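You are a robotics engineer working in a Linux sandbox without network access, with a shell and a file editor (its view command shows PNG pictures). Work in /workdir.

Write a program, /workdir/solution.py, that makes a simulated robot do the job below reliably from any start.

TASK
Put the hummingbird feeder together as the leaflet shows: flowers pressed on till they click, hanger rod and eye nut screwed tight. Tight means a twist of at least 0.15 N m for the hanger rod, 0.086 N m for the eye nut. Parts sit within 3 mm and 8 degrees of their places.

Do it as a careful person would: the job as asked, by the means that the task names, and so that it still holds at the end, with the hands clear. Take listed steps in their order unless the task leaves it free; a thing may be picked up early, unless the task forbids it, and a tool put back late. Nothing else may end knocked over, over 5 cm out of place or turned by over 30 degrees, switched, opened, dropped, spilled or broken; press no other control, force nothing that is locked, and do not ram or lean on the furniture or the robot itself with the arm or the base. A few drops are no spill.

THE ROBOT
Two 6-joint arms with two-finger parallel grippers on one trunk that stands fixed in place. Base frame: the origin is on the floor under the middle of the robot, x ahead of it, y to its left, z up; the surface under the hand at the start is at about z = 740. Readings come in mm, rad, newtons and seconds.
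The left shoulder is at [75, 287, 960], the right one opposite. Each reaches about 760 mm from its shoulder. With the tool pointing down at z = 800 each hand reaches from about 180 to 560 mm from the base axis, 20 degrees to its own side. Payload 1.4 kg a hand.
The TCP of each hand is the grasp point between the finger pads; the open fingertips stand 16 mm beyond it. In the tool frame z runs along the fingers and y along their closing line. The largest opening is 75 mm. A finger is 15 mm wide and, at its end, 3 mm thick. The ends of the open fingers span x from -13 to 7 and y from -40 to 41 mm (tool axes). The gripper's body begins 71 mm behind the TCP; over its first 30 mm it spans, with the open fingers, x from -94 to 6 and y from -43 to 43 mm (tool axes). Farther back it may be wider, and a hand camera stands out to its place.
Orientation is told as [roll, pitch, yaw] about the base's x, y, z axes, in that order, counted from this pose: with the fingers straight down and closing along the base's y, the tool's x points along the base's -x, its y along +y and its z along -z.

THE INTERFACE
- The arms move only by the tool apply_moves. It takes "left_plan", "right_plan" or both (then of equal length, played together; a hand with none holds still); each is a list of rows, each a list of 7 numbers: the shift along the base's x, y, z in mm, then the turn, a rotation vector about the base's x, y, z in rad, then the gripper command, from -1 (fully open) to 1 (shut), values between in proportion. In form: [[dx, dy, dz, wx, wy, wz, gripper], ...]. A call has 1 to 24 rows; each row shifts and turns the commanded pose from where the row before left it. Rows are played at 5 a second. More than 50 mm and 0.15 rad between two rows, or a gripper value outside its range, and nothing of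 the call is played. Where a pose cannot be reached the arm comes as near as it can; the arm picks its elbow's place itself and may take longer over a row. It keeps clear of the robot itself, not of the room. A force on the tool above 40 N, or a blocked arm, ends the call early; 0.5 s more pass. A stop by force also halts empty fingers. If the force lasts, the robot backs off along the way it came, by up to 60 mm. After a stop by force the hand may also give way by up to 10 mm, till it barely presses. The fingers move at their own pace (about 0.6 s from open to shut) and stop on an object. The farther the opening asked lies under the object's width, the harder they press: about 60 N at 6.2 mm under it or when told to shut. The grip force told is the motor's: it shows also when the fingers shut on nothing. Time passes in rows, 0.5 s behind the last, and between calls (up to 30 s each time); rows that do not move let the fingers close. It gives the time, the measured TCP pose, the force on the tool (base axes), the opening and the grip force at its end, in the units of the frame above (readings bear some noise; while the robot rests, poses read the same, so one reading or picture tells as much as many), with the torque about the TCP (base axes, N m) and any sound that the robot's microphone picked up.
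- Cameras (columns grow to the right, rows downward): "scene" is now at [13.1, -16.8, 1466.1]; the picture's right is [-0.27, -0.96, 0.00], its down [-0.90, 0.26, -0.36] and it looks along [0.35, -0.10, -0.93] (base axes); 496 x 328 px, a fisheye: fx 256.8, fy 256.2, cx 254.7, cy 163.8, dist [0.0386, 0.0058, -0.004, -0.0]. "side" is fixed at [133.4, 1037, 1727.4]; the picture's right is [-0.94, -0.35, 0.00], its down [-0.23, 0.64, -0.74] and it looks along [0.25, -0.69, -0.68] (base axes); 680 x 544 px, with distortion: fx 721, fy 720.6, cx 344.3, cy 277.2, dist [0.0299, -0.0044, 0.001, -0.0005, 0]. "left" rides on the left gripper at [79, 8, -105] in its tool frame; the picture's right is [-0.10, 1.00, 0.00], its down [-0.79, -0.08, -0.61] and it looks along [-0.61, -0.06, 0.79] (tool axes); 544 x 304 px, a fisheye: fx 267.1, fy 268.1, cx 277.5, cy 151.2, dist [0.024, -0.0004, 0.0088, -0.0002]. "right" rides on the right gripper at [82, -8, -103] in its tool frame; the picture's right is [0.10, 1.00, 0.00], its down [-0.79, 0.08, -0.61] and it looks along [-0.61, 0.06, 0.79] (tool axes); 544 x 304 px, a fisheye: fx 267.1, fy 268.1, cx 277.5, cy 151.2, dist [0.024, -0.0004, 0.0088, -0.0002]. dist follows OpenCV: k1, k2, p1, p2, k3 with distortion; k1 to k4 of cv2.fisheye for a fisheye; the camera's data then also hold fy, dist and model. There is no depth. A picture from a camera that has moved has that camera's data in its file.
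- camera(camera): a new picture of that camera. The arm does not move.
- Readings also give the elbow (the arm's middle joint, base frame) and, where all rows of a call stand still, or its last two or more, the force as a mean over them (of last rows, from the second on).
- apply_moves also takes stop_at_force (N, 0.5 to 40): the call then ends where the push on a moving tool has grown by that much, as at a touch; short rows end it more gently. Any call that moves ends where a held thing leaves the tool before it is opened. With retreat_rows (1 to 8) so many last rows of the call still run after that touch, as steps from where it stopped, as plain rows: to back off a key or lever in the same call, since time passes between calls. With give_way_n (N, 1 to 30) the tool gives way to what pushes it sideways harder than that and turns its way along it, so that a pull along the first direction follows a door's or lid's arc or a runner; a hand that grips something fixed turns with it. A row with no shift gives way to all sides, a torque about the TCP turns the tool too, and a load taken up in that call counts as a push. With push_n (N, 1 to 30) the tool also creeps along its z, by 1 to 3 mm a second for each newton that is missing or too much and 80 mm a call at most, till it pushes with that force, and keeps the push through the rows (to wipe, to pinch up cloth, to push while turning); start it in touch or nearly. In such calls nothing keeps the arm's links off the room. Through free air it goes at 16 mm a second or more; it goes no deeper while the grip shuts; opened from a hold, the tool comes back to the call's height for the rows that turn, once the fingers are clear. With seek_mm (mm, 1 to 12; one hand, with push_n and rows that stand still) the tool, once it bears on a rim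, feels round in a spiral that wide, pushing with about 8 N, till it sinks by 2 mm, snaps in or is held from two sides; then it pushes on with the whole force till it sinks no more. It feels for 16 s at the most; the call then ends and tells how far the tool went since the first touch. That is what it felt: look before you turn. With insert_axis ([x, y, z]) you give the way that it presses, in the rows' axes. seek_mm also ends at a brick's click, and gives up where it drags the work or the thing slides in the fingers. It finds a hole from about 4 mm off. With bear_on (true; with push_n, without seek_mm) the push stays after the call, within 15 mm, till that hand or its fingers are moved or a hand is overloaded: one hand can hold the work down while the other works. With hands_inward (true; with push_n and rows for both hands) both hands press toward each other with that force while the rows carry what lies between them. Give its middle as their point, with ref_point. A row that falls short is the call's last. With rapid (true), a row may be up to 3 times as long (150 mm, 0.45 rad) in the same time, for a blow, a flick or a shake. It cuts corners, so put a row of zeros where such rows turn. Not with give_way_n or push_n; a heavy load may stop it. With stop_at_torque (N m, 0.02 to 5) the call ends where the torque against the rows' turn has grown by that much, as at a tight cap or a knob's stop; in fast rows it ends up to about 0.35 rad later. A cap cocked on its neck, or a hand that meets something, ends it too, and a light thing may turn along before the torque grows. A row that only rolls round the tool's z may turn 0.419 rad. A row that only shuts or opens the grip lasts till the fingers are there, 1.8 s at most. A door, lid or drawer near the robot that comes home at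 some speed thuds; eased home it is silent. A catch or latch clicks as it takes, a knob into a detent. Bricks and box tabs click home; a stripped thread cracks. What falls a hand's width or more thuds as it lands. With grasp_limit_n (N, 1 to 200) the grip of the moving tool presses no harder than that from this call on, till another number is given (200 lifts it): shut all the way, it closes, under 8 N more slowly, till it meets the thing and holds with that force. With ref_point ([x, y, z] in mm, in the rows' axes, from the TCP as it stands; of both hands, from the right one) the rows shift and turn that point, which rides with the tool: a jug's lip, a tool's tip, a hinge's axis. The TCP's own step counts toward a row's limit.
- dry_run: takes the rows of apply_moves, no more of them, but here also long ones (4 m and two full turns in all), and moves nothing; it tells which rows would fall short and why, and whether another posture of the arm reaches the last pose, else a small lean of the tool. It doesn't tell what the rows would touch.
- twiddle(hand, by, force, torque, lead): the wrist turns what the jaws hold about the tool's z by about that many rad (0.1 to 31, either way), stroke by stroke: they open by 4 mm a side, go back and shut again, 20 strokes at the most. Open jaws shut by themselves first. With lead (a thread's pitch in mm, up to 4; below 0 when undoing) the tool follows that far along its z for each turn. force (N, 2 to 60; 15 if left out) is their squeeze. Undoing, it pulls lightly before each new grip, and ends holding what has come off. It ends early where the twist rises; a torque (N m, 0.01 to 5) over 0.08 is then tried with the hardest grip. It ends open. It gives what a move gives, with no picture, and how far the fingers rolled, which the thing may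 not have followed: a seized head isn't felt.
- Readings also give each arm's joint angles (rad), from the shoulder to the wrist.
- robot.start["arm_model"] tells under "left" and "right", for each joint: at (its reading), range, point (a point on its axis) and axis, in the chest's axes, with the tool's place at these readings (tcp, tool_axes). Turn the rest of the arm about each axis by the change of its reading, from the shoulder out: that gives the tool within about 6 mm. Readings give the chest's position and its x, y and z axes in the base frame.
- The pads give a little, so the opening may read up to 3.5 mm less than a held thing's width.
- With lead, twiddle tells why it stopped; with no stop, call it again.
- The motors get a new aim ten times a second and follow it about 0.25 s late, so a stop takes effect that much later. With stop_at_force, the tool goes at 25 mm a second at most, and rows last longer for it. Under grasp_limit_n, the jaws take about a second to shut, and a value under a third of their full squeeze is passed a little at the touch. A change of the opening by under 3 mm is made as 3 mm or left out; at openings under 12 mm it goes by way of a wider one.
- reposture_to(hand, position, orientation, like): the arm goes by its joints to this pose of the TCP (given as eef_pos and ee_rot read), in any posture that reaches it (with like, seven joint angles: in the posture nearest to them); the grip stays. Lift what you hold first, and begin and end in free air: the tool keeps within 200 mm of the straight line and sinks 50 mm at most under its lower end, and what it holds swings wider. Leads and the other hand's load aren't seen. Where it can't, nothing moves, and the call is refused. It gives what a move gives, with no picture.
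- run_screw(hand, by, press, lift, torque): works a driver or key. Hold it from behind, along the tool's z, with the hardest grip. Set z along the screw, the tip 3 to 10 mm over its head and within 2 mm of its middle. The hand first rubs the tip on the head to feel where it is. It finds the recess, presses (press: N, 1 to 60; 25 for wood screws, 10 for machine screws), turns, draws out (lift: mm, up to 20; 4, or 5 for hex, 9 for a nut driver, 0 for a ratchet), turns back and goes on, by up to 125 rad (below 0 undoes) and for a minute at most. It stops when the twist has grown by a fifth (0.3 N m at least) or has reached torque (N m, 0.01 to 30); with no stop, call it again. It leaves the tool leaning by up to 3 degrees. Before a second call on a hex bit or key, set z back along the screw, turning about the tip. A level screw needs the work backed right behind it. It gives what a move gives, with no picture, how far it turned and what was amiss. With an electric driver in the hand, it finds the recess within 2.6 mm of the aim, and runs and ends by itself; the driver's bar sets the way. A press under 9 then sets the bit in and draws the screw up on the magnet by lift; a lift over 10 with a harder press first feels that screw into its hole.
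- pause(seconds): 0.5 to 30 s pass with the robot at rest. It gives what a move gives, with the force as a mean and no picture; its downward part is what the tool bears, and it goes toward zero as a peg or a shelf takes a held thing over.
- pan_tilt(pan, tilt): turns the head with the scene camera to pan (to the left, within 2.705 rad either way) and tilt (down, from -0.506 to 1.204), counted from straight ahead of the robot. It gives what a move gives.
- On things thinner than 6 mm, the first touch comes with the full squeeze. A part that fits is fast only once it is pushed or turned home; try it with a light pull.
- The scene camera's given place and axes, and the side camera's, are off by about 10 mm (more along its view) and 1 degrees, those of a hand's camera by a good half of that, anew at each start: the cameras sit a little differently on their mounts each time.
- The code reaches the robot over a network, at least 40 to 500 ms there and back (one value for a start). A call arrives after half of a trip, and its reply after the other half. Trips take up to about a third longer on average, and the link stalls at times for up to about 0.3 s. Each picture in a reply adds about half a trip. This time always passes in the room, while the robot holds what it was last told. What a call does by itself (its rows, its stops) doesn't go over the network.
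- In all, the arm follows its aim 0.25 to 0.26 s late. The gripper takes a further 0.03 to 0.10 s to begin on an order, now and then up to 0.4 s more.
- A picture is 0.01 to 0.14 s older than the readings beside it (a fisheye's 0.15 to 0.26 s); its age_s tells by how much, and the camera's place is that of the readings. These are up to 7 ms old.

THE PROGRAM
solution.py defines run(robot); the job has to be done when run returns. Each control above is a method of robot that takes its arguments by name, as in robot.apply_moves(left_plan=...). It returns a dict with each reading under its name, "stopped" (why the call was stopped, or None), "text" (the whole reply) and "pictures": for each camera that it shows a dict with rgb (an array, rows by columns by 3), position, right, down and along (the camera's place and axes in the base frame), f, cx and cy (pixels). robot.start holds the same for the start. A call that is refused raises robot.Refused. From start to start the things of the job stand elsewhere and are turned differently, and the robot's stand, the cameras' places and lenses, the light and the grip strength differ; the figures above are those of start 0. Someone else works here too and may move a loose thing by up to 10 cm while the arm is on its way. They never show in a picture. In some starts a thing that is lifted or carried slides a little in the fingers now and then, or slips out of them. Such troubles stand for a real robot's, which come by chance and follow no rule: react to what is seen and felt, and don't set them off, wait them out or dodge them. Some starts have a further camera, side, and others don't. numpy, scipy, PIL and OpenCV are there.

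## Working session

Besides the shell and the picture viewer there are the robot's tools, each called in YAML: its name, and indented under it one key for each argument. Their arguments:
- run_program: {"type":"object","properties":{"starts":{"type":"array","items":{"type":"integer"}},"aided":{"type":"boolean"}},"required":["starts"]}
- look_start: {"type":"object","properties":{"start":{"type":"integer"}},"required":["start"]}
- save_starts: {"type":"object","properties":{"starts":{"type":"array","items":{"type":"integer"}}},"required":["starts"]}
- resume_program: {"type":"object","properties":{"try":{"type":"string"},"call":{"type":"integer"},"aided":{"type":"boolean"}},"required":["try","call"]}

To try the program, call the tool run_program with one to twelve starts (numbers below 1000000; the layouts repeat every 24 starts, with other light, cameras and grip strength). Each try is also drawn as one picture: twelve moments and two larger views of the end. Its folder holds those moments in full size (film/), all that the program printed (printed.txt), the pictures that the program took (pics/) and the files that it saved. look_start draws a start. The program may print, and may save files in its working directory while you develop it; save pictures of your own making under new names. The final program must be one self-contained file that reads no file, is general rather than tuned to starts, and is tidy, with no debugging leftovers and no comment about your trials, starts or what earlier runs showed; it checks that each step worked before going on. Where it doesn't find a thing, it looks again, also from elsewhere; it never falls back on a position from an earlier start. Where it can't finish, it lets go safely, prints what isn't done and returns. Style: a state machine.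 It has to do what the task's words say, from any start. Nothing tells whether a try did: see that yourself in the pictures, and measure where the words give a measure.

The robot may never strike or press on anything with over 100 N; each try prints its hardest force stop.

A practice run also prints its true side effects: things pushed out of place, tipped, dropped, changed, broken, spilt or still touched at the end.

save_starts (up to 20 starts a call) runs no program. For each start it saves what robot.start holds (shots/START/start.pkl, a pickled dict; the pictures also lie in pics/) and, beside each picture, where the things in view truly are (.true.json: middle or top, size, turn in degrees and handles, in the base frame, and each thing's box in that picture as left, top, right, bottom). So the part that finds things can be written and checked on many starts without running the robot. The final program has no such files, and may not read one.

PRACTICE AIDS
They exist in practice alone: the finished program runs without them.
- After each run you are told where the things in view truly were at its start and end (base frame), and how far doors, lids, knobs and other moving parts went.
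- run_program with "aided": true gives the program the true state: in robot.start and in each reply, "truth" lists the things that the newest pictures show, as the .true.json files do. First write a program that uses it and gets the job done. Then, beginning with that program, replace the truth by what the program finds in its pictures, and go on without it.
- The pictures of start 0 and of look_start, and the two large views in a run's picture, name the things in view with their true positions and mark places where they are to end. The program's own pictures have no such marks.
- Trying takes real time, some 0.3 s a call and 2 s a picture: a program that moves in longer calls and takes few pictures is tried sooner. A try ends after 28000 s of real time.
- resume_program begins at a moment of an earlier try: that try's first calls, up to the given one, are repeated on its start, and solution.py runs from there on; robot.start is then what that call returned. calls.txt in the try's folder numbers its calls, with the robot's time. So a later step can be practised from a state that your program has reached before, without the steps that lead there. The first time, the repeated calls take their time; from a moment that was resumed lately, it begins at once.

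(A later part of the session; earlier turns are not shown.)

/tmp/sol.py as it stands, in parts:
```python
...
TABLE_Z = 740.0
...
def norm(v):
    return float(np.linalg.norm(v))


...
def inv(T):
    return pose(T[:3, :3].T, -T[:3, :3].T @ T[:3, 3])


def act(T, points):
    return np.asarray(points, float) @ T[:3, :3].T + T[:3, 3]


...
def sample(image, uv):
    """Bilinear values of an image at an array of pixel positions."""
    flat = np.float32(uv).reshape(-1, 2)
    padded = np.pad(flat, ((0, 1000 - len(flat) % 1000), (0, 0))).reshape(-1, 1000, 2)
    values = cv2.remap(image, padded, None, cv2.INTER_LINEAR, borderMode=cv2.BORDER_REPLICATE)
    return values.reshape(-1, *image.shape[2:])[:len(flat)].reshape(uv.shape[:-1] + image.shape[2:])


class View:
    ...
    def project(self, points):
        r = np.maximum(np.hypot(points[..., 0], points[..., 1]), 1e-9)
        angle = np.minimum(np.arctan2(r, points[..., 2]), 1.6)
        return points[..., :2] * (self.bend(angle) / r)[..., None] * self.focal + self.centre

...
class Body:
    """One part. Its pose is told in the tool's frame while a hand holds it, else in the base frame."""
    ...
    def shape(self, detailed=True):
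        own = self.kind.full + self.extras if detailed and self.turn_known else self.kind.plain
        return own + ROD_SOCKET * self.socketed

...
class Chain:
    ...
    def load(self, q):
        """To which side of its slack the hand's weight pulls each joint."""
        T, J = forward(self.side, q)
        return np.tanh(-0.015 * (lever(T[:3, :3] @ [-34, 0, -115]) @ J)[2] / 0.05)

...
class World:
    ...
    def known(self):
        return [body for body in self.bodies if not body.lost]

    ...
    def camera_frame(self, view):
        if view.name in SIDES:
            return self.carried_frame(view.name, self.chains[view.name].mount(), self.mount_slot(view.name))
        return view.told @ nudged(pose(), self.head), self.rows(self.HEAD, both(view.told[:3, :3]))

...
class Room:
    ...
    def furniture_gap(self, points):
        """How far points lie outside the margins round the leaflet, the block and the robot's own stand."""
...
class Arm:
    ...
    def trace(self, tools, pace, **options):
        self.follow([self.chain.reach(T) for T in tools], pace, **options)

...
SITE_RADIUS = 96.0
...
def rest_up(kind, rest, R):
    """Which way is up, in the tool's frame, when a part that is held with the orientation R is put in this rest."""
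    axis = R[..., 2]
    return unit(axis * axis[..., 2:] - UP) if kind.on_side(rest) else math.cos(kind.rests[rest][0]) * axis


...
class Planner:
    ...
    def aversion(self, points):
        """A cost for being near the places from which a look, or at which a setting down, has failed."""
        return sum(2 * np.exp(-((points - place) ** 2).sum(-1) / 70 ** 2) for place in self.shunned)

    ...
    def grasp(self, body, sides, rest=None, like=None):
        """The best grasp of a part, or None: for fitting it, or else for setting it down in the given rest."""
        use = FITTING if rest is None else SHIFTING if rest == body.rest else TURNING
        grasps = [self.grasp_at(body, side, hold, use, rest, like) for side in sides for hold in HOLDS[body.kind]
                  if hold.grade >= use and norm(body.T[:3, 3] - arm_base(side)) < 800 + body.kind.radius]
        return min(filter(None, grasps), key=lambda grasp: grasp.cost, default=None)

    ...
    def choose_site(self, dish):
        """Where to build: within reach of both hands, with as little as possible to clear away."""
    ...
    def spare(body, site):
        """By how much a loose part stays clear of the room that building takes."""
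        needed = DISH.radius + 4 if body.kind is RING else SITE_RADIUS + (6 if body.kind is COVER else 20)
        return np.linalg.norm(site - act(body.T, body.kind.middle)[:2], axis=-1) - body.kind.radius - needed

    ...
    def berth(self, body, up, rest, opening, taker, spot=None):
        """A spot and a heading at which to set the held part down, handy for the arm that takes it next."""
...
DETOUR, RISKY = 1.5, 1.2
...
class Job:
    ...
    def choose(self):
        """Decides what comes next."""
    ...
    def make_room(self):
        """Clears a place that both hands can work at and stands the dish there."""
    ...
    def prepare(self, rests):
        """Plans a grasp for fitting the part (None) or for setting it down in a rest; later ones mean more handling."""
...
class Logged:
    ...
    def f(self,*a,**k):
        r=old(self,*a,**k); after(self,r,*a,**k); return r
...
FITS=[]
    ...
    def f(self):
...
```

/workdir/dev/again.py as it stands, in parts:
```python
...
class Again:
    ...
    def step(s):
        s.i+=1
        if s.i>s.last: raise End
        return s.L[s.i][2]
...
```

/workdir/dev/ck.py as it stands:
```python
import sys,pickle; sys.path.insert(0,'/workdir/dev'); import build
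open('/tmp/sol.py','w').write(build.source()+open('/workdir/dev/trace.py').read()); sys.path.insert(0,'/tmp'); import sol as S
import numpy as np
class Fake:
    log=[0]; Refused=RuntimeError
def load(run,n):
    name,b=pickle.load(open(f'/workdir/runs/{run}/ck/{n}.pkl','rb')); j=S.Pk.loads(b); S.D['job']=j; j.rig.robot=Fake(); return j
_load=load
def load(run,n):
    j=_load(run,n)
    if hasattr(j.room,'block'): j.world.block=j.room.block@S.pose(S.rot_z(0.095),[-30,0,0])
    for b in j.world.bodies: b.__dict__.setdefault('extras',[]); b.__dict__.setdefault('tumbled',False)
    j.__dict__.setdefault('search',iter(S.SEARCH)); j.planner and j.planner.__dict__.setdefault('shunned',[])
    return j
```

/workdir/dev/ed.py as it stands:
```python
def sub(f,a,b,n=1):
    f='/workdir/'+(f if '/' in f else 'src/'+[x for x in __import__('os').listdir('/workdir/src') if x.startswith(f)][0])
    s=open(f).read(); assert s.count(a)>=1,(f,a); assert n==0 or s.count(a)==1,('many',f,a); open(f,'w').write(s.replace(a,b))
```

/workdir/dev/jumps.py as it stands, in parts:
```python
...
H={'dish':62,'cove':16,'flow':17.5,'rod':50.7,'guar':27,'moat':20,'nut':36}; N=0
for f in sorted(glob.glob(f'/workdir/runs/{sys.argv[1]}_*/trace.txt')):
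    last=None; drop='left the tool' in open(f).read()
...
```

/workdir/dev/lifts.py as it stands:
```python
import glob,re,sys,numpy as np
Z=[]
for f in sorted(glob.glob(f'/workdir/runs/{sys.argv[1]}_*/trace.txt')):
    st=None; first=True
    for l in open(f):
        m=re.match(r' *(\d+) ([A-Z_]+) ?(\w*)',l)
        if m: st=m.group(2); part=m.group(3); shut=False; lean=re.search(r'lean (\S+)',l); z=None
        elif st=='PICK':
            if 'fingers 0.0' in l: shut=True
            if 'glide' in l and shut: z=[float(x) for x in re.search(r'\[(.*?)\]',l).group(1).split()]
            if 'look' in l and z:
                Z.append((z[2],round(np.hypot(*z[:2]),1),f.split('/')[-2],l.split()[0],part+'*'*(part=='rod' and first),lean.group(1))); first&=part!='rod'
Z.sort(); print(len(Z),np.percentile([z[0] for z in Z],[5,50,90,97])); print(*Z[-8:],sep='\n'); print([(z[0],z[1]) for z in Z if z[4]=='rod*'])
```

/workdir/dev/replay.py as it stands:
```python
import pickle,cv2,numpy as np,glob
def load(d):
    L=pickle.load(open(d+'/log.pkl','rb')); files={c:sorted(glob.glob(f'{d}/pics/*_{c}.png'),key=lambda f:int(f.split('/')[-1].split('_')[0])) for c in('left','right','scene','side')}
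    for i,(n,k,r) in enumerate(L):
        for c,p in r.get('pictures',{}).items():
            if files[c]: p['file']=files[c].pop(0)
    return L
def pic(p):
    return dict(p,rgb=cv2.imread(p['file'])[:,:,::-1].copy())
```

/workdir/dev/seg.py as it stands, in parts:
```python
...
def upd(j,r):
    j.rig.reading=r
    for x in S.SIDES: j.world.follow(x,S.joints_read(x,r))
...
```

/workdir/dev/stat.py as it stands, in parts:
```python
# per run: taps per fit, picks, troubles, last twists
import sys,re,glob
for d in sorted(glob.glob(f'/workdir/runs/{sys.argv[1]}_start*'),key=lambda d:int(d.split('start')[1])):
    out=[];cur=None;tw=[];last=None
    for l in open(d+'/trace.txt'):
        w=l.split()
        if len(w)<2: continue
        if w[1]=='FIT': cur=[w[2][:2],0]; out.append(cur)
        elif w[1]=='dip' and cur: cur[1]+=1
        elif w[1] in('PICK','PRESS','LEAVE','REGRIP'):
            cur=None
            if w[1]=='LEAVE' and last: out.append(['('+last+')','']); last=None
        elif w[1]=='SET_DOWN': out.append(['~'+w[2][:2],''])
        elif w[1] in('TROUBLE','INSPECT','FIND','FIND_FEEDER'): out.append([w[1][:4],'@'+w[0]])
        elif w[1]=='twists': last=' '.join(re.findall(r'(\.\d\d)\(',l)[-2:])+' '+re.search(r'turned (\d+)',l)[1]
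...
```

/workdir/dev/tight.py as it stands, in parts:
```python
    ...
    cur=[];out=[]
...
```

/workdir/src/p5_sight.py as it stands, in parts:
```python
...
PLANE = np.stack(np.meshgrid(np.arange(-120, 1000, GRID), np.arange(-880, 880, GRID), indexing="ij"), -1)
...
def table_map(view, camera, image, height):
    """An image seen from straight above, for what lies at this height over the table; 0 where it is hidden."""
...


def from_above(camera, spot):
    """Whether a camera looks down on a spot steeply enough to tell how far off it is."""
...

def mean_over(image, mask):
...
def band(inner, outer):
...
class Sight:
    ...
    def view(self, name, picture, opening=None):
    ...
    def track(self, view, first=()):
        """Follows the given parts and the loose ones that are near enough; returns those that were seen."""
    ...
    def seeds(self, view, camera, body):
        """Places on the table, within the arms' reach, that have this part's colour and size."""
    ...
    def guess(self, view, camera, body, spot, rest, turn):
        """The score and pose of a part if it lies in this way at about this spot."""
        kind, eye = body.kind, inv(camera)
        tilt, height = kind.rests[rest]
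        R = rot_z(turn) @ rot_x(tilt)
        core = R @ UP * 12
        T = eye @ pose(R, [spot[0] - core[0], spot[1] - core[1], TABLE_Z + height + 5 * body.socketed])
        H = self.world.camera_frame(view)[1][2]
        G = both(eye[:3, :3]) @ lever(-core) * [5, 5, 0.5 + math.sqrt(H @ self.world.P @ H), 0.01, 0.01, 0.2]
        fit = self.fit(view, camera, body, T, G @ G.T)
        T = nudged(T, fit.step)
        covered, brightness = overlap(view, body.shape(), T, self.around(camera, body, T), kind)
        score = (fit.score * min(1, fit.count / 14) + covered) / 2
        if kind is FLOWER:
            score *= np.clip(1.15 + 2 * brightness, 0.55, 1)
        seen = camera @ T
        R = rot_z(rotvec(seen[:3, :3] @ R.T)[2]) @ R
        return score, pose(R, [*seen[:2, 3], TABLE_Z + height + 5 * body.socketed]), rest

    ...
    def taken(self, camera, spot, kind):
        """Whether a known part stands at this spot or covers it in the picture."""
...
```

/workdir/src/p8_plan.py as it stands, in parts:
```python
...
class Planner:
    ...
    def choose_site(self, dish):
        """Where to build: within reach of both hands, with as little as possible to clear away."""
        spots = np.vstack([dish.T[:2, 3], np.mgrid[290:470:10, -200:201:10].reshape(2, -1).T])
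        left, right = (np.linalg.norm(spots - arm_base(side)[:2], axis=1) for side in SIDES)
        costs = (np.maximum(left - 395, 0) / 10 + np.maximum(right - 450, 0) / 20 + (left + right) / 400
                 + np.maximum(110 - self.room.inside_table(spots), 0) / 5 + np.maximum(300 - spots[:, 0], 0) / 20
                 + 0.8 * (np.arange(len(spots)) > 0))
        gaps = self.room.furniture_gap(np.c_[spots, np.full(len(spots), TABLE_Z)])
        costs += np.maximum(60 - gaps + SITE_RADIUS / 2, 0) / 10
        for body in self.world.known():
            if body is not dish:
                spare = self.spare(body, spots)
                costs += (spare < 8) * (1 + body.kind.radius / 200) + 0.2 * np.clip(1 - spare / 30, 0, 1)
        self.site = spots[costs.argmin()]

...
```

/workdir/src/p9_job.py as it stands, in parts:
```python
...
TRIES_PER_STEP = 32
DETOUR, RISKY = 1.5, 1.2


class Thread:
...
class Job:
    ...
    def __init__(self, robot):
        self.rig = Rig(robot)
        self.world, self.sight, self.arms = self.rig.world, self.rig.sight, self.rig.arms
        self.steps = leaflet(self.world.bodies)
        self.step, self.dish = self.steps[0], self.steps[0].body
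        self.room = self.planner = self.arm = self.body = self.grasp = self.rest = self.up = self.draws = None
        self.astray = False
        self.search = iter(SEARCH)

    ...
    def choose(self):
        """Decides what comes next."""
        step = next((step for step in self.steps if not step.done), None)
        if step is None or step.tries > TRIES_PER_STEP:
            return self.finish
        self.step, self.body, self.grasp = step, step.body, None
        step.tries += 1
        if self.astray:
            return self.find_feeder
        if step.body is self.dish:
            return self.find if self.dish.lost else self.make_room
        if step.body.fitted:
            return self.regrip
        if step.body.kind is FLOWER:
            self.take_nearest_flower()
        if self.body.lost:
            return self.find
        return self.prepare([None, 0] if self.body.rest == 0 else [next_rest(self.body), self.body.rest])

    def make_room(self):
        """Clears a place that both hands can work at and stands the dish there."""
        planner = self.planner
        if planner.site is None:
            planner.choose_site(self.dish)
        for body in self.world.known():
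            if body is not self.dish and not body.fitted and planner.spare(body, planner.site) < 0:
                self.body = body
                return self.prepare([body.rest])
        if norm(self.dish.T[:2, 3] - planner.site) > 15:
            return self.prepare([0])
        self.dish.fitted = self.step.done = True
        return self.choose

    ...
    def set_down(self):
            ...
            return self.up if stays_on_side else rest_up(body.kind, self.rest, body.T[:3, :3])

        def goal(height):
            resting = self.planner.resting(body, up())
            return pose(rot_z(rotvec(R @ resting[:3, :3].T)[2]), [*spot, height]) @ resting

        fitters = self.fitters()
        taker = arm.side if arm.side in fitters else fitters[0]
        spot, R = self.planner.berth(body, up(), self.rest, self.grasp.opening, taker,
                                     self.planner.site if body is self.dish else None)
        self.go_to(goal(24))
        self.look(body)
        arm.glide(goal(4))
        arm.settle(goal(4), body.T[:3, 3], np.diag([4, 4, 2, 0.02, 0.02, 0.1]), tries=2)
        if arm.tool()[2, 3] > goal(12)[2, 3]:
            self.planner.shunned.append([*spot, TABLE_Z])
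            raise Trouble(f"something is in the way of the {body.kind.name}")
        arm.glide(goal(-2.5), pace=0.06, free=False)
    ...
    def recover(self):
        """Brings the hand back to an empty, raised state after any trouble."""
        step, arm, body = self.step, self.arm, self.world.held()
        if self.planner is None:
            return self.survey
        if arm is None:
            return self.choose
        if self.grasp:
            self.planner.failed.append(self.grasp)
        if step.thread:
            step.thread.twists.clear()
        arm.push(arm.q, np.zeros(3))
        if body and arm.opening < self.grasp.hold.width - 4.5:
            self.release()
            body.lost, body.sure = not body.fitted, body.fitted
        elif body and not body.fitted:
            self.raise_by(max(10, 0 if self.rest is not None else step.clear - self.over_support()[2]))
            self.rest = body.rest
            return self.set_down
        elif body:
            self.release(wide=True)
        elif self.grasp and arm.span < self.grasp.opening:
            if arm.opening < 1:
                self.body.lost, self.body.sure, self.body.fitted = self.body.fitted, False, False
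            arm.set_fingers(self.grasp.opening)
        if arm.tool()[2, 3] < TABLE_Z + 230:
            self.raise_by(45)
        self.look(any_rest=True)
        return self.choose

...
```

View /tmp/m.png

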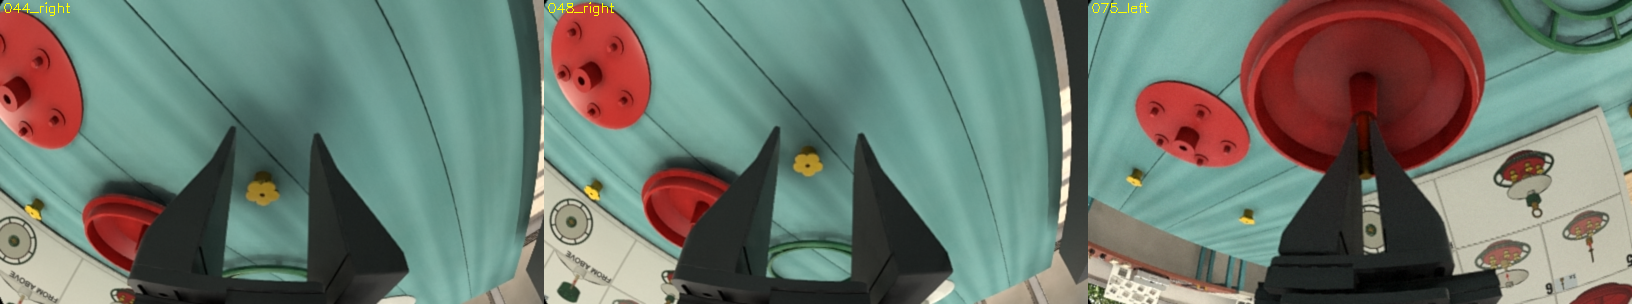

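```bash
cd /workdir; cat > /tmp/d1.py <<'E'
import sys; sys.path.insert(0,'/workdir/dev')
from seg import *
run='039_start321'; L=replay.load('/workdir/runs/'+run)
for n in (35,38):
    j=load(run,n); r=L[n][2]; (c,p),=r['pictures'].items(); v=j.sight.view(c,replay.pic(p),j.arms[c].opening)
    b=[b for b in j.world.bodies if b.lost][0]; cam=j.world.camera_frame(v)[0]
    print(n,b.T[:3,3],b.sure,cam[:3,3],j.sight.seeds(v,cam,b))
    for spot in j.sight.seeds(v,cam,b)[:3]:
        print(spot,S.from_above(cam,spot),j.sight.taken(cam,spot,b.kind),[round(j.sight.guess(v,cam,b,spot,k,0)[0],2) for k in range(3)])
    own,ground=(S.table_map(v,cam,im,12) for im in (v.colour[S.YELLOW],v.colour[S.TABLE])); vis=S.table_map(v,cam,np.ones_like(v.glare),12)
    patch=S.band(0,.9*13); rim=S.band(1.2*13+4,1.2*13+24); m=S.mean_over(own,patch)*(np.linalg.norm(S.PLANE-[390,58],axis=-1)<30); i=np.unravel_index(m.argmax(),m.shape)
    print(S.PLANE[i],m[i],S.mean_over(ground,rim)[i],S.mean_over(vis,rim)[i])
E
python /tmp/d1.py; grep -n "TROUBLE" -B7 -A7 runs/039_start317/trace.txt | grep -v 'settled' | sed 's/^[0-9]*[-:]//; s/  */ /g' | cut -c1-170; grep -n "TROUBLE" -B22 -A16 runs/039_start297/trace.txt | grep -v 'settled' | sed 's/^[0-9]*[-:]//; s/  */ /g' | cut -c1-190
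```

```text
35 [336.9   0.3 740. ] True [289.5 -64.1 901.1] [[392.  52.]
 [672. -84.]]
[392.  52.] True False [np.float32(0.43), np.float32(0.24), np.float32(0.38)]
[672. -84.] False True [np.float32(0.63), np.float32(0.24), np.float32(0.32)]
[392.  52.] 0.9877697 0.6295474 0.7457627
38 [336.9   0.3 740. ] True [288.8 -64.5 940.9] [[392.  52.]
 [668. -84.]]
[392.  52.] True False [np.float32(0.45), np.float32(0.3), np.float32(0.38)]
[668. -84.] True True [np.float32(0.5), np.float32(0.16), np.float32(0.45)]
[392.  52.] 0.98758626 0.7107335 0.80932206
 523 look right 0.0s moat:0.80/113/1.5 +1 
 525 fingers 0.0 44.4 34.7 
 526 glide [1.7 0.1 4.5] [-0.5, 1.0, -2.6]
 527 look right 0.0s moat:0.80/67/0.6 +1 inhand [-1. -0. 21.7] [ 1.7 1.9 -1000. ] 
 527 FIT moat t=994 
 528 !! ['heard: thud'] stopped in row 19 (right hand): the held thing left the tool; the commanded pose is now the measured one
 529 TROUBLE Trouble('stopped in row 19 (right hand): the held thing left the tool; the commanded pose is now the measured one')
 529 RECOVER moat t=1000 
 531 fingers 59.6 59.9 0.0 
 532 glide [ 0.8 -0. -0.3] [0.2, 0.6, -1.7]
 533 look right 0.3s +1 
 533 PICK moat t=1006 right rest 2 hold [0. 0. 9.] lean 0.60 cant 0.00 cost 1.9 
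 536 look right 0.0s moat:0.42/135/1.5 +1 
 539 look right 0.0s moat:0.80/148/2.8 +1 
-
 547 look right 0.0s moat:0.68/76/1.3 +1 inhand [5.3 0.3 4.1] [-543.6 -27.4 838.9] 
 547 SET_DOWN moat t=1030 
 547 berth [ 490 -240] [ 1. -8.3 -5.4]
 551 look right 0.0s moat:0.25/71/2.7 +1 inhand [14.5 0. -7.7] [-501. 4.5 865.5] 
 553 glide [ 0.7 1. -1.6] [-2.5, -1.3, 2.1]
 554 fingers 58.6 58.5 0.0 
 554 TROUBLE Trouble("the right arm can't reach there")
 554 RECOVER moat t=1049 
 556 glide [1.8 0.8 2.7] [0.4, 0.0, -2.5]
 557 look right 0.1s +1 
 557 PICK moat t=1053 right rest 0 hold [ 0. 0. 20.] lean 0.55 cant 0.00 cost 1.4 
 561 look right 0.4s moat:0.44/109/1.8 +1 
 564 look right 0.0s moat:0.83/115/2.6 +1 
 567 look right 0.0s moat:0.81/134/1.4 +1 
-
 670 look left 0.0s nut:0.78/97/0.8 +1 
 673 fingers 0.0 4.8 35.5 
 674 glide [2. 0.7 3.8] [0.3, 1.0, -3.0]
 675 look left 0.0s nut:0.89/59/0.7 +1 inhand [ 0.7 -0. 35.9] [ 11.2 0.5 -999.9] 
 675 FIT nut t=1267 
 676 !! [] stopped in row 6 (left hand): the held thing left the tool; the commanded pose is now the measured one
 677 TROUBLE Trouble('stopped in row 6 (left hand): the held thing left the tool; the commanded pose is now the measured one')
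 677 RECOVER nut t=1270 
 679 fingers 19.6 20.0 0.1 
 680 glide [1.3 1.8 1.6] [-0.2, -0.3, -2.5]
 681 look left 0.3s +1 
 681 PICK nut t=1276 left rest 0 hold [ 0. 0. 33.] lean 0.90 cant 0.00 cost 3.8 
 683 look left 0.0s nut:0.78/173/2.1 +1 
 686 look left 0.0s nut:0.78/174/2.3 +1 
 788 look left 0.1s guar:0.97/55/0.6 nut:0.78/125/1.0 moat:0.70/104/0.4 +3 rel -0.11 -0.48 h 95.59 tilt -1 -5
 789 fingers 0.0 4.6 54.3 rel -0.11 -0.48 h 95.59 tilt -1 -5
 795 fingers 43.4 43.7 0.1 rel 1.82 -0.26 h 94.31 tilt -2 4
 795 twists 0.01(9) 0.08(6) 0.07(10) 0.06(9) turned 31.4 rel -0.13 -0.40 h 94.85 tilt -1 -4
 798 look left 0.1s guar:0.99/57/0.3 nut:0.78/118/1.2 moat:0.69/104/0.5 +3 rel -0.11 -0.52 h 95.16 tilt -1 -5
 800 fingers 0.0 4.6 53.7 rel -0.11 -0.52 h 95.16 tilt -1 -5
 806 fingers 43.4 43.7 0.1 rel 1.35 0.46 h 94.59 tilt -1 5
 806 twists 0.07(8) 0.05(8) 0.05(8) 0.05(9) turned 34.6 rel -0.14 -0.41 h 94.39 tilt -1 -4
 810 look left 0.1s guar:0.99/57/0.4 nut:0.73/117/1.4 moat:0.69/105/0.5 +3 rel -0.08 -0.50 h 94.85 tilt -1 -5
 812 fingers 0.0 4.8 54.1 rel -0.08 -0.50 h 94.85 tilt -1 -5
 818 fingers 43.4 43.9 0.2 rel 1.86 -0.36 h 93.63 tilt -2 7
 818 twists 0.05(8) 0.07(8) 0.06(8) 0.08(10) turned 37.7 rel -0.13 -0.42 h 93.96 tilt -1 -4
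 821 look left 0.1s guar:0.98/55/0.6 nut:0.76/119/1.5 moat:0.70/104/0.4 +3 rel -0.06 -0.52 h 94.35 tilt -0 -5
 823 fingers 0.0 4.8 54.8 rel -0.06 -0.52 h 94.35 tilt -0 -5
 828 fingers 43.4 43.7 0.1 rel 5.10 -3.08 h 93.62 tilt -14 6
 828 twists 0.19(7) 0.24(11) 0.24(11) turned 38.7 rel -0.13 -0.43 h 93.98 tilt -1 -5
 828 LEAVE nut t=1705 
 830 look left 0.1s guar:0.97/60/0.6 nut:0.56/104/2.8 moat:0.73/105/1.2 +3 rel -0.18 -0.55 h 97.79 tilt -2 15
 830 TROUBLE Trouble('the eye nut sits too high')
 830 RECOVER nut t=1707 
 832 look left 0.0s +0 rel -0.18 -0.55 h 97.79 tilt -2 15
 835 look left 0.1s guar:0.99/60/0.6 nut:0.71/124/1.9 moat:0.75/111/1.0 +3 rel -0.58 -0.55 h 97.61 tilt -7 15
 838 look left 0.1s guar:0.97/56/2.1 nut:0.68/136/1.8 moat:0.73/111/0.7 +3 rel -0.68 -0.55 h 97.01 tilt -11 13
 839 glide [0.4 1.1 2.3] rel -0.68 -0.55 h 97.01 tilt -11 13 [3.3, -4.2, 1.4]
 840 look left 0.1s guar:0.99/55/1.3 nut:0.71/123/2.1 moat:0.65/100/0.7 +3 rel -0.67 -0.52 h 96.48 tilt -13 11
 841 fingers 0.0 4.6 54.2 rel -0.67 -0.52 h 96.48 tilt -13 11
 847 fingers 43.4 43.7 0.0 rel -2.65 -6.14 h 95.78 tilt 6 22
 847 twists 0.17(8) 0.25(12) 0.19(9) 0.22(13) turned 39.8 rel -0.14 -0.39 h 94.10 tilt -2 -4
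 847 LEAVE nut t=1733 
 849 look left 0.1s guar:0.96/60/1.8 nut:0.70/124/1.9 moat:0.75/110/1.4 +3 rel -1.00 0.18 h 94.43 tilt -1 4
 849 FINISH nut t=1736 
 853 END t=1744 dish:[297.3 -13.1 740. ] ring:[296.8 -11.3 764.1] cove:[296.3 -13.6 775.8] rod:[297.2 -13.3 799.6] guar:[297. -12.9 836.4] moat:[297.3 -13.7 869.9] nut:[297. -13.6 893.6]
```

```bash
cd /workdir; cat >> /tmp/d1.py <<'E'
    ov=S.overlap
    def o(*a):
        r=ov(*a); print('   overlap',np.round(r,2),'fit %.2f'%S.FITS[-1][1].score,S.FITS[-1][1].count,'%.2f %.2f'%r); return r
    S.overlap=o; [j.sight.guess(v,cam,b,np.array([392.,52]),k,0) for k in range(3)]; S.overlap=ov
    nut=j.world.bodies[11]; print('nut',max(j.sight.guess(v,cam,nut,np.array([392.,52]),k,t*.52)[0] for k in range(2) for t in range(12)))
E
python /tmp/d1.py | grep 'overlap\|nut'; cat dev/lost.py; cat dev/restsc.py | head -40
```

```text
   overlap [ 0.9 -0.4] fit 0.69 70 0.88 -0.43
   overlap [ 0.6 -0.5] fit 0.27 72 0.62 -0.49
   overlap [ 0.8 -0.4] fit 0.54 66 0.84 -0.45
nut 0.4301688
   overlap [ 0.9 -0.3] fit 0.73 58 0.90 -0.30
   overlap [ 0.8 -0.3] fit 0.33 61 0.75 -0.33
   overlap [ 0.9 -0.3] fit 0.52 64 0.86 -0.31
nut 0.42527705
# usage: lost.py run ck last bodyidx x y : scores of the true and the false options for a lost part in each later picture
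import sys; sys.path.insert(0,'/workdir/dev')
from ck import *
import replay
def go(run,n,last,k,xy,show=True):
    j=load(run,n); L=replay.load('/workdir/runs/'+run); b=j.world.bodies[k]; b.lost=True; out=[]
    for i in range(n+1,min(last,len(L)-1)+1):
        name,kw,r=L[i]
        if name!='camera':
            j.rig.reading=r
            for x in S.SIDES: j.world.follow(x,S.joints_read(x,r))
            continue
        (c,p),=r['pictures'].items(); v=j.sight.view(c,replay.pic(p),j.arms[c].opening if c in S.SIDES else None)
        j.sight.track(v); cam=j.world.camera_frame(v)[0]; j.sight.disproved.clear()
        P=S.act(S.inv(cam),np.array([*xy,750.])); vis=v.shows(v.project(P)[None])[0]
        seeds=j.sight.seeds(v,cam,b); near=[s for s in seeds if S.norm(s-xy)<35]
        op=list(j.sight.options(v,cam,b,True)); t=''
        if vis:
            t='noseed'
            if near:
                s=near[0]; ways=[(rest,q*S.PI/6) for rest in range(len(b.kind.rests)) for q in range(12 if b.kind.on_side(rest) else 1)]
                g=max((j.sight.guess(v,cam,b,s,*w) for w in ways),key=lambda g:g[0])
                t=f'{g[0]:.2f} r{g[2]}'+' taken'*j.sight.taken(cam,s,b.kind)+' flat'*(not S.from_above(cam,s))
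            t=f'd{S.norm(P):.0f} '+t
        f=[f'{o[0]:.2f}r{o[2]}@{o[1][0,3]:.0f},{o[1][1,3]:.0f}/{j.room.inside_table(o[1][None,:2,3])[0]:.0f}' for o in op if S.norm(o[1][:2,3]-xy)>40]
        if vis or f: print(i,c,t,'|',*f)
if __name__=='__main__':
    a=sys.argv; go(a[1],int(a[2]),int(a[3]),int(a[4]),np.array([float(a[5]),float(a[6])]))
# usage: restsc.py bodyidx run[:from:to] ... : score of each rest in the picture just before each PICK's approach
import sys,os,re; sys.path.insert(0,'/workdir/dev')
from ck import *
import replay
k=int(sys.argv[1]); nm={10:'moat',8:'rod',11:'nut'}.get(k,f'flow{k-2}')
for a in sys.argv[2:]:
    run,*rg=a.split(':'); lo,hi=map(int,rg) if rg else (0,9999)
    T=open(f'/workdir/runs/{run}/trace.txt').read(); L=replay.load('/workdir/runs/'+run)
    ns=[int(m) for m in re.findall(rf'^ *(\d+) (?:PICK|INSPECT) {nm} ',T,re.M) if lo<=int(m)<=hi and os.path.exists(f'/workdir/runs/{run}/ck/{int(m)}.pkl')]
    o=[]
    for n in ns[:4 if rg else 1]:
        j=load(run,n); b=j.world.bodies[k]
        for i in range(n+1,len(L)):
            name,kw,r=L[i]
            if name=='camera': break
            j.rig.reading=r
            for x in S.SIDES: j.world.follow(x,S.joints_read(x,r))
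        (c,p),=r['pictures'].items(); v=j.sight.view(c,replay.pic(p),j.arms[c].opening); j.sight.track(v,[b]); cam=j.world.camera_frame(v)[0]
        at=S.act(b.T,b.kind.middle)[:2]; b.lost=True; b.turn_known=b.kind is S.NUT
        s=[s for s in j.sight.seeds(v,cam,b) if S.norm(s-at)<45]
        o.append(f'r{b.rest}:'+('/'.join('%.2f'%max(j.sight.guess(v,cam,b,s[0],rest,q*S.PI/6)[0] for q in range(12 if b.kind.on_side(rest) else 6 if b.kind is S.NUT else 1)) for rest in range(len(b.kind.rests))) if s else 'noseed'))
    print(run[9:],*o,end=' | ')
print()
```

```bash
cd /workdir; cat > /tmp/d2.py <<'E'
import sys,os,re,glob; sys.path.insert(0,'/workdir/dev')
from seg import *
np.set_printoptions(precision=2)
ov=S.overlap; got=[]
def o(*a):
    r=ov(*a); f=S.FITS[-1][1]; got.append(((f.score*min(1,f.count/14)+r[0])/2,r[1])); return r
S.overlap=o; R={}
for d in sorted(glob.glob('/workdir/runs/03[3489]_*')):
  run=d.split('/')[-1]; T=open(d+'/trace.txt').read(); L=replay.load(d)
  for k,nm in((3,'flow1'),(5,'flow3'),(11,'nut'),(8,'rod')):
    for n in [int(m) for m in re.findall(rf'^ *(\d+) (?:PICK|INSPECT) {nm} ',T,re.M)][:2 if k>7 else 1]:
        if not os.path.exists(f'{d}/ck/{n}.pkl'): continue
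        j=load(run,n); b=j.world.bodies[k]
        for i in range(n+1,len(L)):
            name,kw,r=L[i]
            if name=='camera': break
            upd(j,r)
        (c,p),=r['pictures'].items(); v=j.sight.view(c,replay.pic(p),j.arms[c].opening); j.sight.track(v,[b]); cam=j.world.camera_frame(v)[0]
        at=S.act(b.T,b.kind.middle)[:2]; b.lost=True; f=S.Body(S.FLOWER,b.slot); got.clear()
        for s in j.sight.seeds(v,cam,f):
            if S.norm(s-at)<45: [j.sight.guess(v,cam,f,s,rest,q*S.PI/6) for rest in range(3) for q in range(12 if rest==2 else 1)]
        if got: R.setdefault(nm[:3],[]).append((*max(got),got[0][0]))
for k,r in R.items(): print(k,len(r)); print(np.percentile(r,[0,5,25,50,75,95,100],axis=0).T)
E
python /tmp/d2.py
```

```text
flo 89
[[ 0.69  0.71  0.74  0.75  0.77  0.82  0.89]
 [-0.92 -0.68 -0.37 -0.17 -0.08  0.04  0.08]
 [ 0.69  0.71  0.74  0.75  0.77  0.82  0.89]]
nut 74
[[ 0.46  0.48  0.5   0.53  0.57  0.64  0.71]
 [-1.03 -0.83 -0.65 -0.56 -0.49 -0.39 -0.32]
 [ 0.31  0.32  0.36  0.42  0.47  0.62  0.65]]
rod 87
[[ 0.57  0.67  0.73  0.76  0.8   0.84  0.87]
 [-0.92 -0.81 -0.64 -0.51 -0.44 -0.34 -0.2 ]
 [ 0.24  0.6   0.69  0.74  0.79  0.82  0.87]]
```

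```bash
cd /workdir; python - <<'E'
import sys; sys.path.insert(0,'dev')
from ed import sub
sub('p5','score *= np.clip(1.15 + 2 * brightness, 0.55, 1)','score *= np.clip(1.15 + 2 * brightness, 0.75 if norm(T[:3, 3]) < 300 else 0.55, 1)')
sub('p9','''        self.room = self.planner = self.arm = self.body = self.grasp = self.rest = self.up = self.draws = None
''','''        self.room = self.planner = self.arm = self.body = self.grasp = None
        self.rest = self.spot = self.up = self.draws = None
''')
sub('p9','self.step, self.body, self.grasp = step, step.body, None','self.step, self.body, self.grasp, self.spot = step, step.body, None, None')
sub('p9','''        if planner.site is None:
            planner.choose_site(self.dish)
        for body in self.world.known():
            if body is not self.dish and not body.fitted and planner.spare(body, planner.site) < 0:
                self.body = body
                return self.prepare([body.rest])
        if norm(self.dish.T[:2, 3] - planner.site) > 15:
            return self.prepare([0])
''','''        if planner.site is None or planner.aversion(np.r_[planner.site, TABLE_Z]) > 1 and not self.dish.fitted:
            planner.choose_site(self.dish)
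        for body in self.world.bodies[1:]:
            if body.T is not None and not body.fitted and planner.spare(body, planner.site) < STRAY * body.lost:
                self.body = body
                return self.find if body.lost else self.prepare([body.rest])
        if norm(self.dish.T[:2, 3] - planner.site) > 15:
            self.spot = planner.site
            return self.prepare([0])
''')
sub('p9','DETOUR, RISKY = 1.5, 1.2\n','DETOUR, RISKY = 1.5, 1.2\nSTRAY = 100  # how far a missing part may be from where it was last seen\n')
sub('p9','''self.grasp.opening, taker,
                                     self.planner.site if body is self.dish else None)''','self.grasp.opening, taker, self.spot)')
sub('p9','''            self.rest = body.rest
            return self.set_down''','''            self.rest, self.spot = body.rest, None
            return self.set_down''')
sub('p8','''        gaps = self.room.furniture_gap(np.c_[spots, np.full(len(spots), TABLE_Z)])
        costs += np.maximum(60 - gaps + SITE_RADIUS / 2, 0) / 10
''','''        ground = np.c_[spots, np.full(len(spots), TABLE_Z)]
        costs += np.maximum(60 - self.room.furniture_gap(ground) + SITE_RADIUS / 2, 0) / 10 + 2 * self.aversion(ground)
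''')
sub('dev/ck.py',"j.__dict__.setdefault('search'","j.__dict__.setdefault('spot',None); j.__dict__.setdefault('search'")
E
python /tmp/d1.py | grep True | head -8; cat > /tmp/d3.py <<'E'
import sys; sys.path.insert(0,'/workdir/dev')
from seg import *
j=load('039_start321',38); print(j.choose().__name__, j.make_room().__name__)
j=load('039_start321',60); b=j.body; up=S.rest_up(b.kind,0,b.T[:3,:3])
print('free berth',j.planner.berth(b,up,0,j.grasp.opening,'left')[0])
f=[x for x in j.world.bodies if x.lost][0]; f.sure=False; print('site without ghost',j.planner.berth(b,up,0,j.grasp.opening,'left',j.planner.site)[0])
j=load('039_start321',38); j.planner.shunned.append([300,0,740]); j.planner.choose_site(j.dish); print(j.planner.site, j.planner.aversion(np.r_[j.planner.site,740]))
E
python /tmp/d3.py; python dev/tight.py 039 | awk '/rod|nut/{print}' | head -30; python dev/lifts.py '039' | tail -8; python dev/stat.py 039 | cut -c1-200
```

```text
35 [336.9   0.3 740. ] True [289.5 -64.1 901.1] [[392.  52.]
[392.  52.] True False [np.float32(0.59), np.float32(0.33), np.float32(0.52)]
[672. -84.] False True [np.float32(0.63), np.float32(0.24), np.float32(0.32)]
38 [336.9   0.3 740. ] True [288.8 -64.5 940.9] [[392.  52.]
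[392.  52.] True False [np.float32(0.61), np.float32(0.4), np.float32(0.52)]
[668. -84.] True True [np.float32(0.5), np.float32(0.16), np.float32(0.45)]
make_room find
free berth [290 560]
site without ghost [300.   0.]
[300.  80.] 0.541736656940927
   rod run 0.06 max 0.11 | 0.19(8) 0.34(19) 0.37(18) n=3
   nut run 0.06 max 0.10 | 0.24(8) 0.25(9) n=2
(7.8, np.float64(0.6), '039_start316', '254', 'flow4', '0.55')
(7.9, np.float64(3.8), '039_start320', '522', 'guar', '0.00')
(8.0, np.float64(1.7), '039_start317', '342', 'rod', '0.00')
(8.1, np.float64(0.7), '039_start315', '363', 'rod', '0.00')
(8.3, np.float64(1.2), '039_start315', '341', 'rod*', '0.50')
(8.6, np.float64(3.3), '039_start295', '334', 'rod*', '0.80')
(8.8, np.float64(3.7), '039_start317', '114', 'cove', '0.00')
[(-5.8, np.float64(1.7)), (-4.2, np.float64(5.0)), (-1.8, np.float64(2.8)), (3.9, np.float64(2.3)), (4.6, np.float64(1.7)), (4.9, np.float64(0.6)), (7.1, np.float64(0.6)), (7.1, np.float64(1.6)), (7.2, np.float64(1.2)), (8.3, np.float64(1.2)), (8.6, np.float64(3.3))]
295 ~di ri1 co1 TROU@119 ~fl fl1 fl1 fl1 fl1 fl1 INSP@314 ~ro ro1 (.34 .37 38) ~gu gu1 mo1 ~nu nu1 (.24 .25 38)
297 ~fl ~di ri1 co1 fl1 fl1 fl1 ~fl fl1 ~fl fl1 INSP@347 ~ro ro1 (.35 .32 38) gu1 mo1 INSP@619 INSP@636 ~nu nu1 (.24 .24 38) TROU@830 (.19 .22 39)
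312 ~di ri1 co1 fl1 fl1 fl1 fl1 INSP@247 ~fl fl1 ~ro ro1 (.35 .33 39) gu1 mo1 ~nu ~nu nu1 (.22 .25 38)
313 ~co ~di ri1 co1 fl1 fl1 fl1 INSP@230 ~fl fl1 ~fl fl1 ~ro ro1 (.16 .31 39) gu1 ~mo mo1 ~nu ~nu nu1 (.23 .23 38)
314 ~co ~di ri1 co1 fl1 fl1 fl1 ~fl fl1 fl1 ~ro ro1 (.35 .32 38) gu1 mo1 ~nu nu1 (.22 .23 39)
315 ~di ri1 co1 fl1 INSP@138 ~fl fl1 fl1 ~fl fl1 fl1 ~ro ro1 (.28 .29 39) gu1 ~mo mo1 ~nu nu1 (.21 .26 38)
316 ~di ri1 co1 fl1 fl1 ~fl fl1 ~fl fl1 fl1 ro1 (.36 .32 38) gu1 mo1 ~nu nu1 (.26 .25 40)
317 ~fl ~di ri1 co1 fl1 fl1 fl1 fl1 fl1 INSP@297 ~ro ro1 (.26 .30 38) gu1 ~mo mo0 TROU@529 ~mo TROU@554 ~mo mo1 ~nu ~nu nu0 TROU@677 ~nu nu1 (.15 .25 38)
318 ~co TROU@72 ~di ri1 co1 fl1 fl1 fl1 INSP@249 ~fl fl1 fl1 ~ro ro1 (.20 .31 39) gu1 mo1 ~nu ~nu nu1 (.23 .25 38)
319 ~di ri1 co1 TROU@110 fl1 ~fl fl1 fl1 fl1 fl1 INSP@303 ~ro ro1 (.29 .33 38) ~gu gu1 mo1 ~nu nu1 (.21 .23 39)
320 ri1 ~co co1 fl1 fl1 ~fl fl1 ~fl fl1 fl1 ~ro ro1 (.31 .34 39) gu1 mo1 ~nu ~nu nu1 (.24 .21 38)
321 TROU@35 ~di TROU@60 ~di TROU@62 ~di TROU@64 ~di TROU@66 ~di TROU@68 ~di TROU@70 ~di TROU@73 ~di TROU@76 ~di TROU@79 ~di TROU@81 ~di TROU@84 ~di TROU@86 ~di TROU@89 ~di TROU@92 ~di TROU@94 ~di TROU
numpy/_core/fromnumeric.py:3860: RuntimeWarning: Mean of empty slice.
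  return _methods._mean(a, axis=axis, dtype=dtype,
numpy/_core/_methods.py:144: RuntimeWarning: invalid value encountered in scalar divide
  ret = ret.dtype.type(ret / rcount)
Traceback (most recent call last):
  File "/workdir/dev/tight.py", line 9, in <module>
    out.append(f"{w[2]} run {np.median(run):.2f} max {run.max():.2f} | "+' '.join(f'{a:.2f}({b:.0f})' for a,b in c[k:][-6:])+f' n={len(c)-k}'); cur=[]
                                                      ~~~~~~~^^
ValueError: zero-size array to reduction operation maximum which has no identity
```

```bash
cd /workdir; cat > dev/blk.py <<'E'
# top-view crops round the block at the end, with its outline as seen at the start
import sys,glob,os; sys.path.insert(0,'/workdir/dev')
from seg import *
import cv2
T=[]
for d in sorted(glob.glob(f'/workdir/runs/{sys.argv[1]}_*')):
    run=d.split('/')[-1]; L=replay.load(d); cks=sorted(int(f[:-4]) for f in os.listdir(d+'/ck')); j=load(run,cks[0])
    if j.world.block is None: continue
    sc=[r['pictures']['scene'] for n,k,r in L[1:] if n=='camera' and 'scene' in r['pictures']]; c=j.world.block[:3,3]; row=[]
    for p in (sc[0],sc[-1]):
        v=j.sight.view('scene',replay.pic(p)); cam=j.world.camera_frame(v)[0]
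        g=np.stack(np.meshgrid(np.arange(130,-130,-1.),np.arange(130,-130,-1.),indexing='ij'),-1); P=np.dstack([g+c[:2],np.full(g.shape[:2],750.)])
        im=np.uint8(S.sample(v.rgb,v.project(S.act(S.inv(cam),P))))[...,::-1].copy(); cv2.drawMarker(im,(130,130),(255,0,0)); row.append(im)
    im=np.hstack(row); cv2.putText(im,run[9:],(4,20),0,.7,(0,0,255),2); T.append(im)
T+=[T[0]*0]*(-len(T)%3); cv2.imwrite('/tmp/m.png',np.vstack([np.hstack(T[i:i+3]) for i in range(0,len(T),3)]))
E
python dev/blk.py 039
```

```text
(no output)
```

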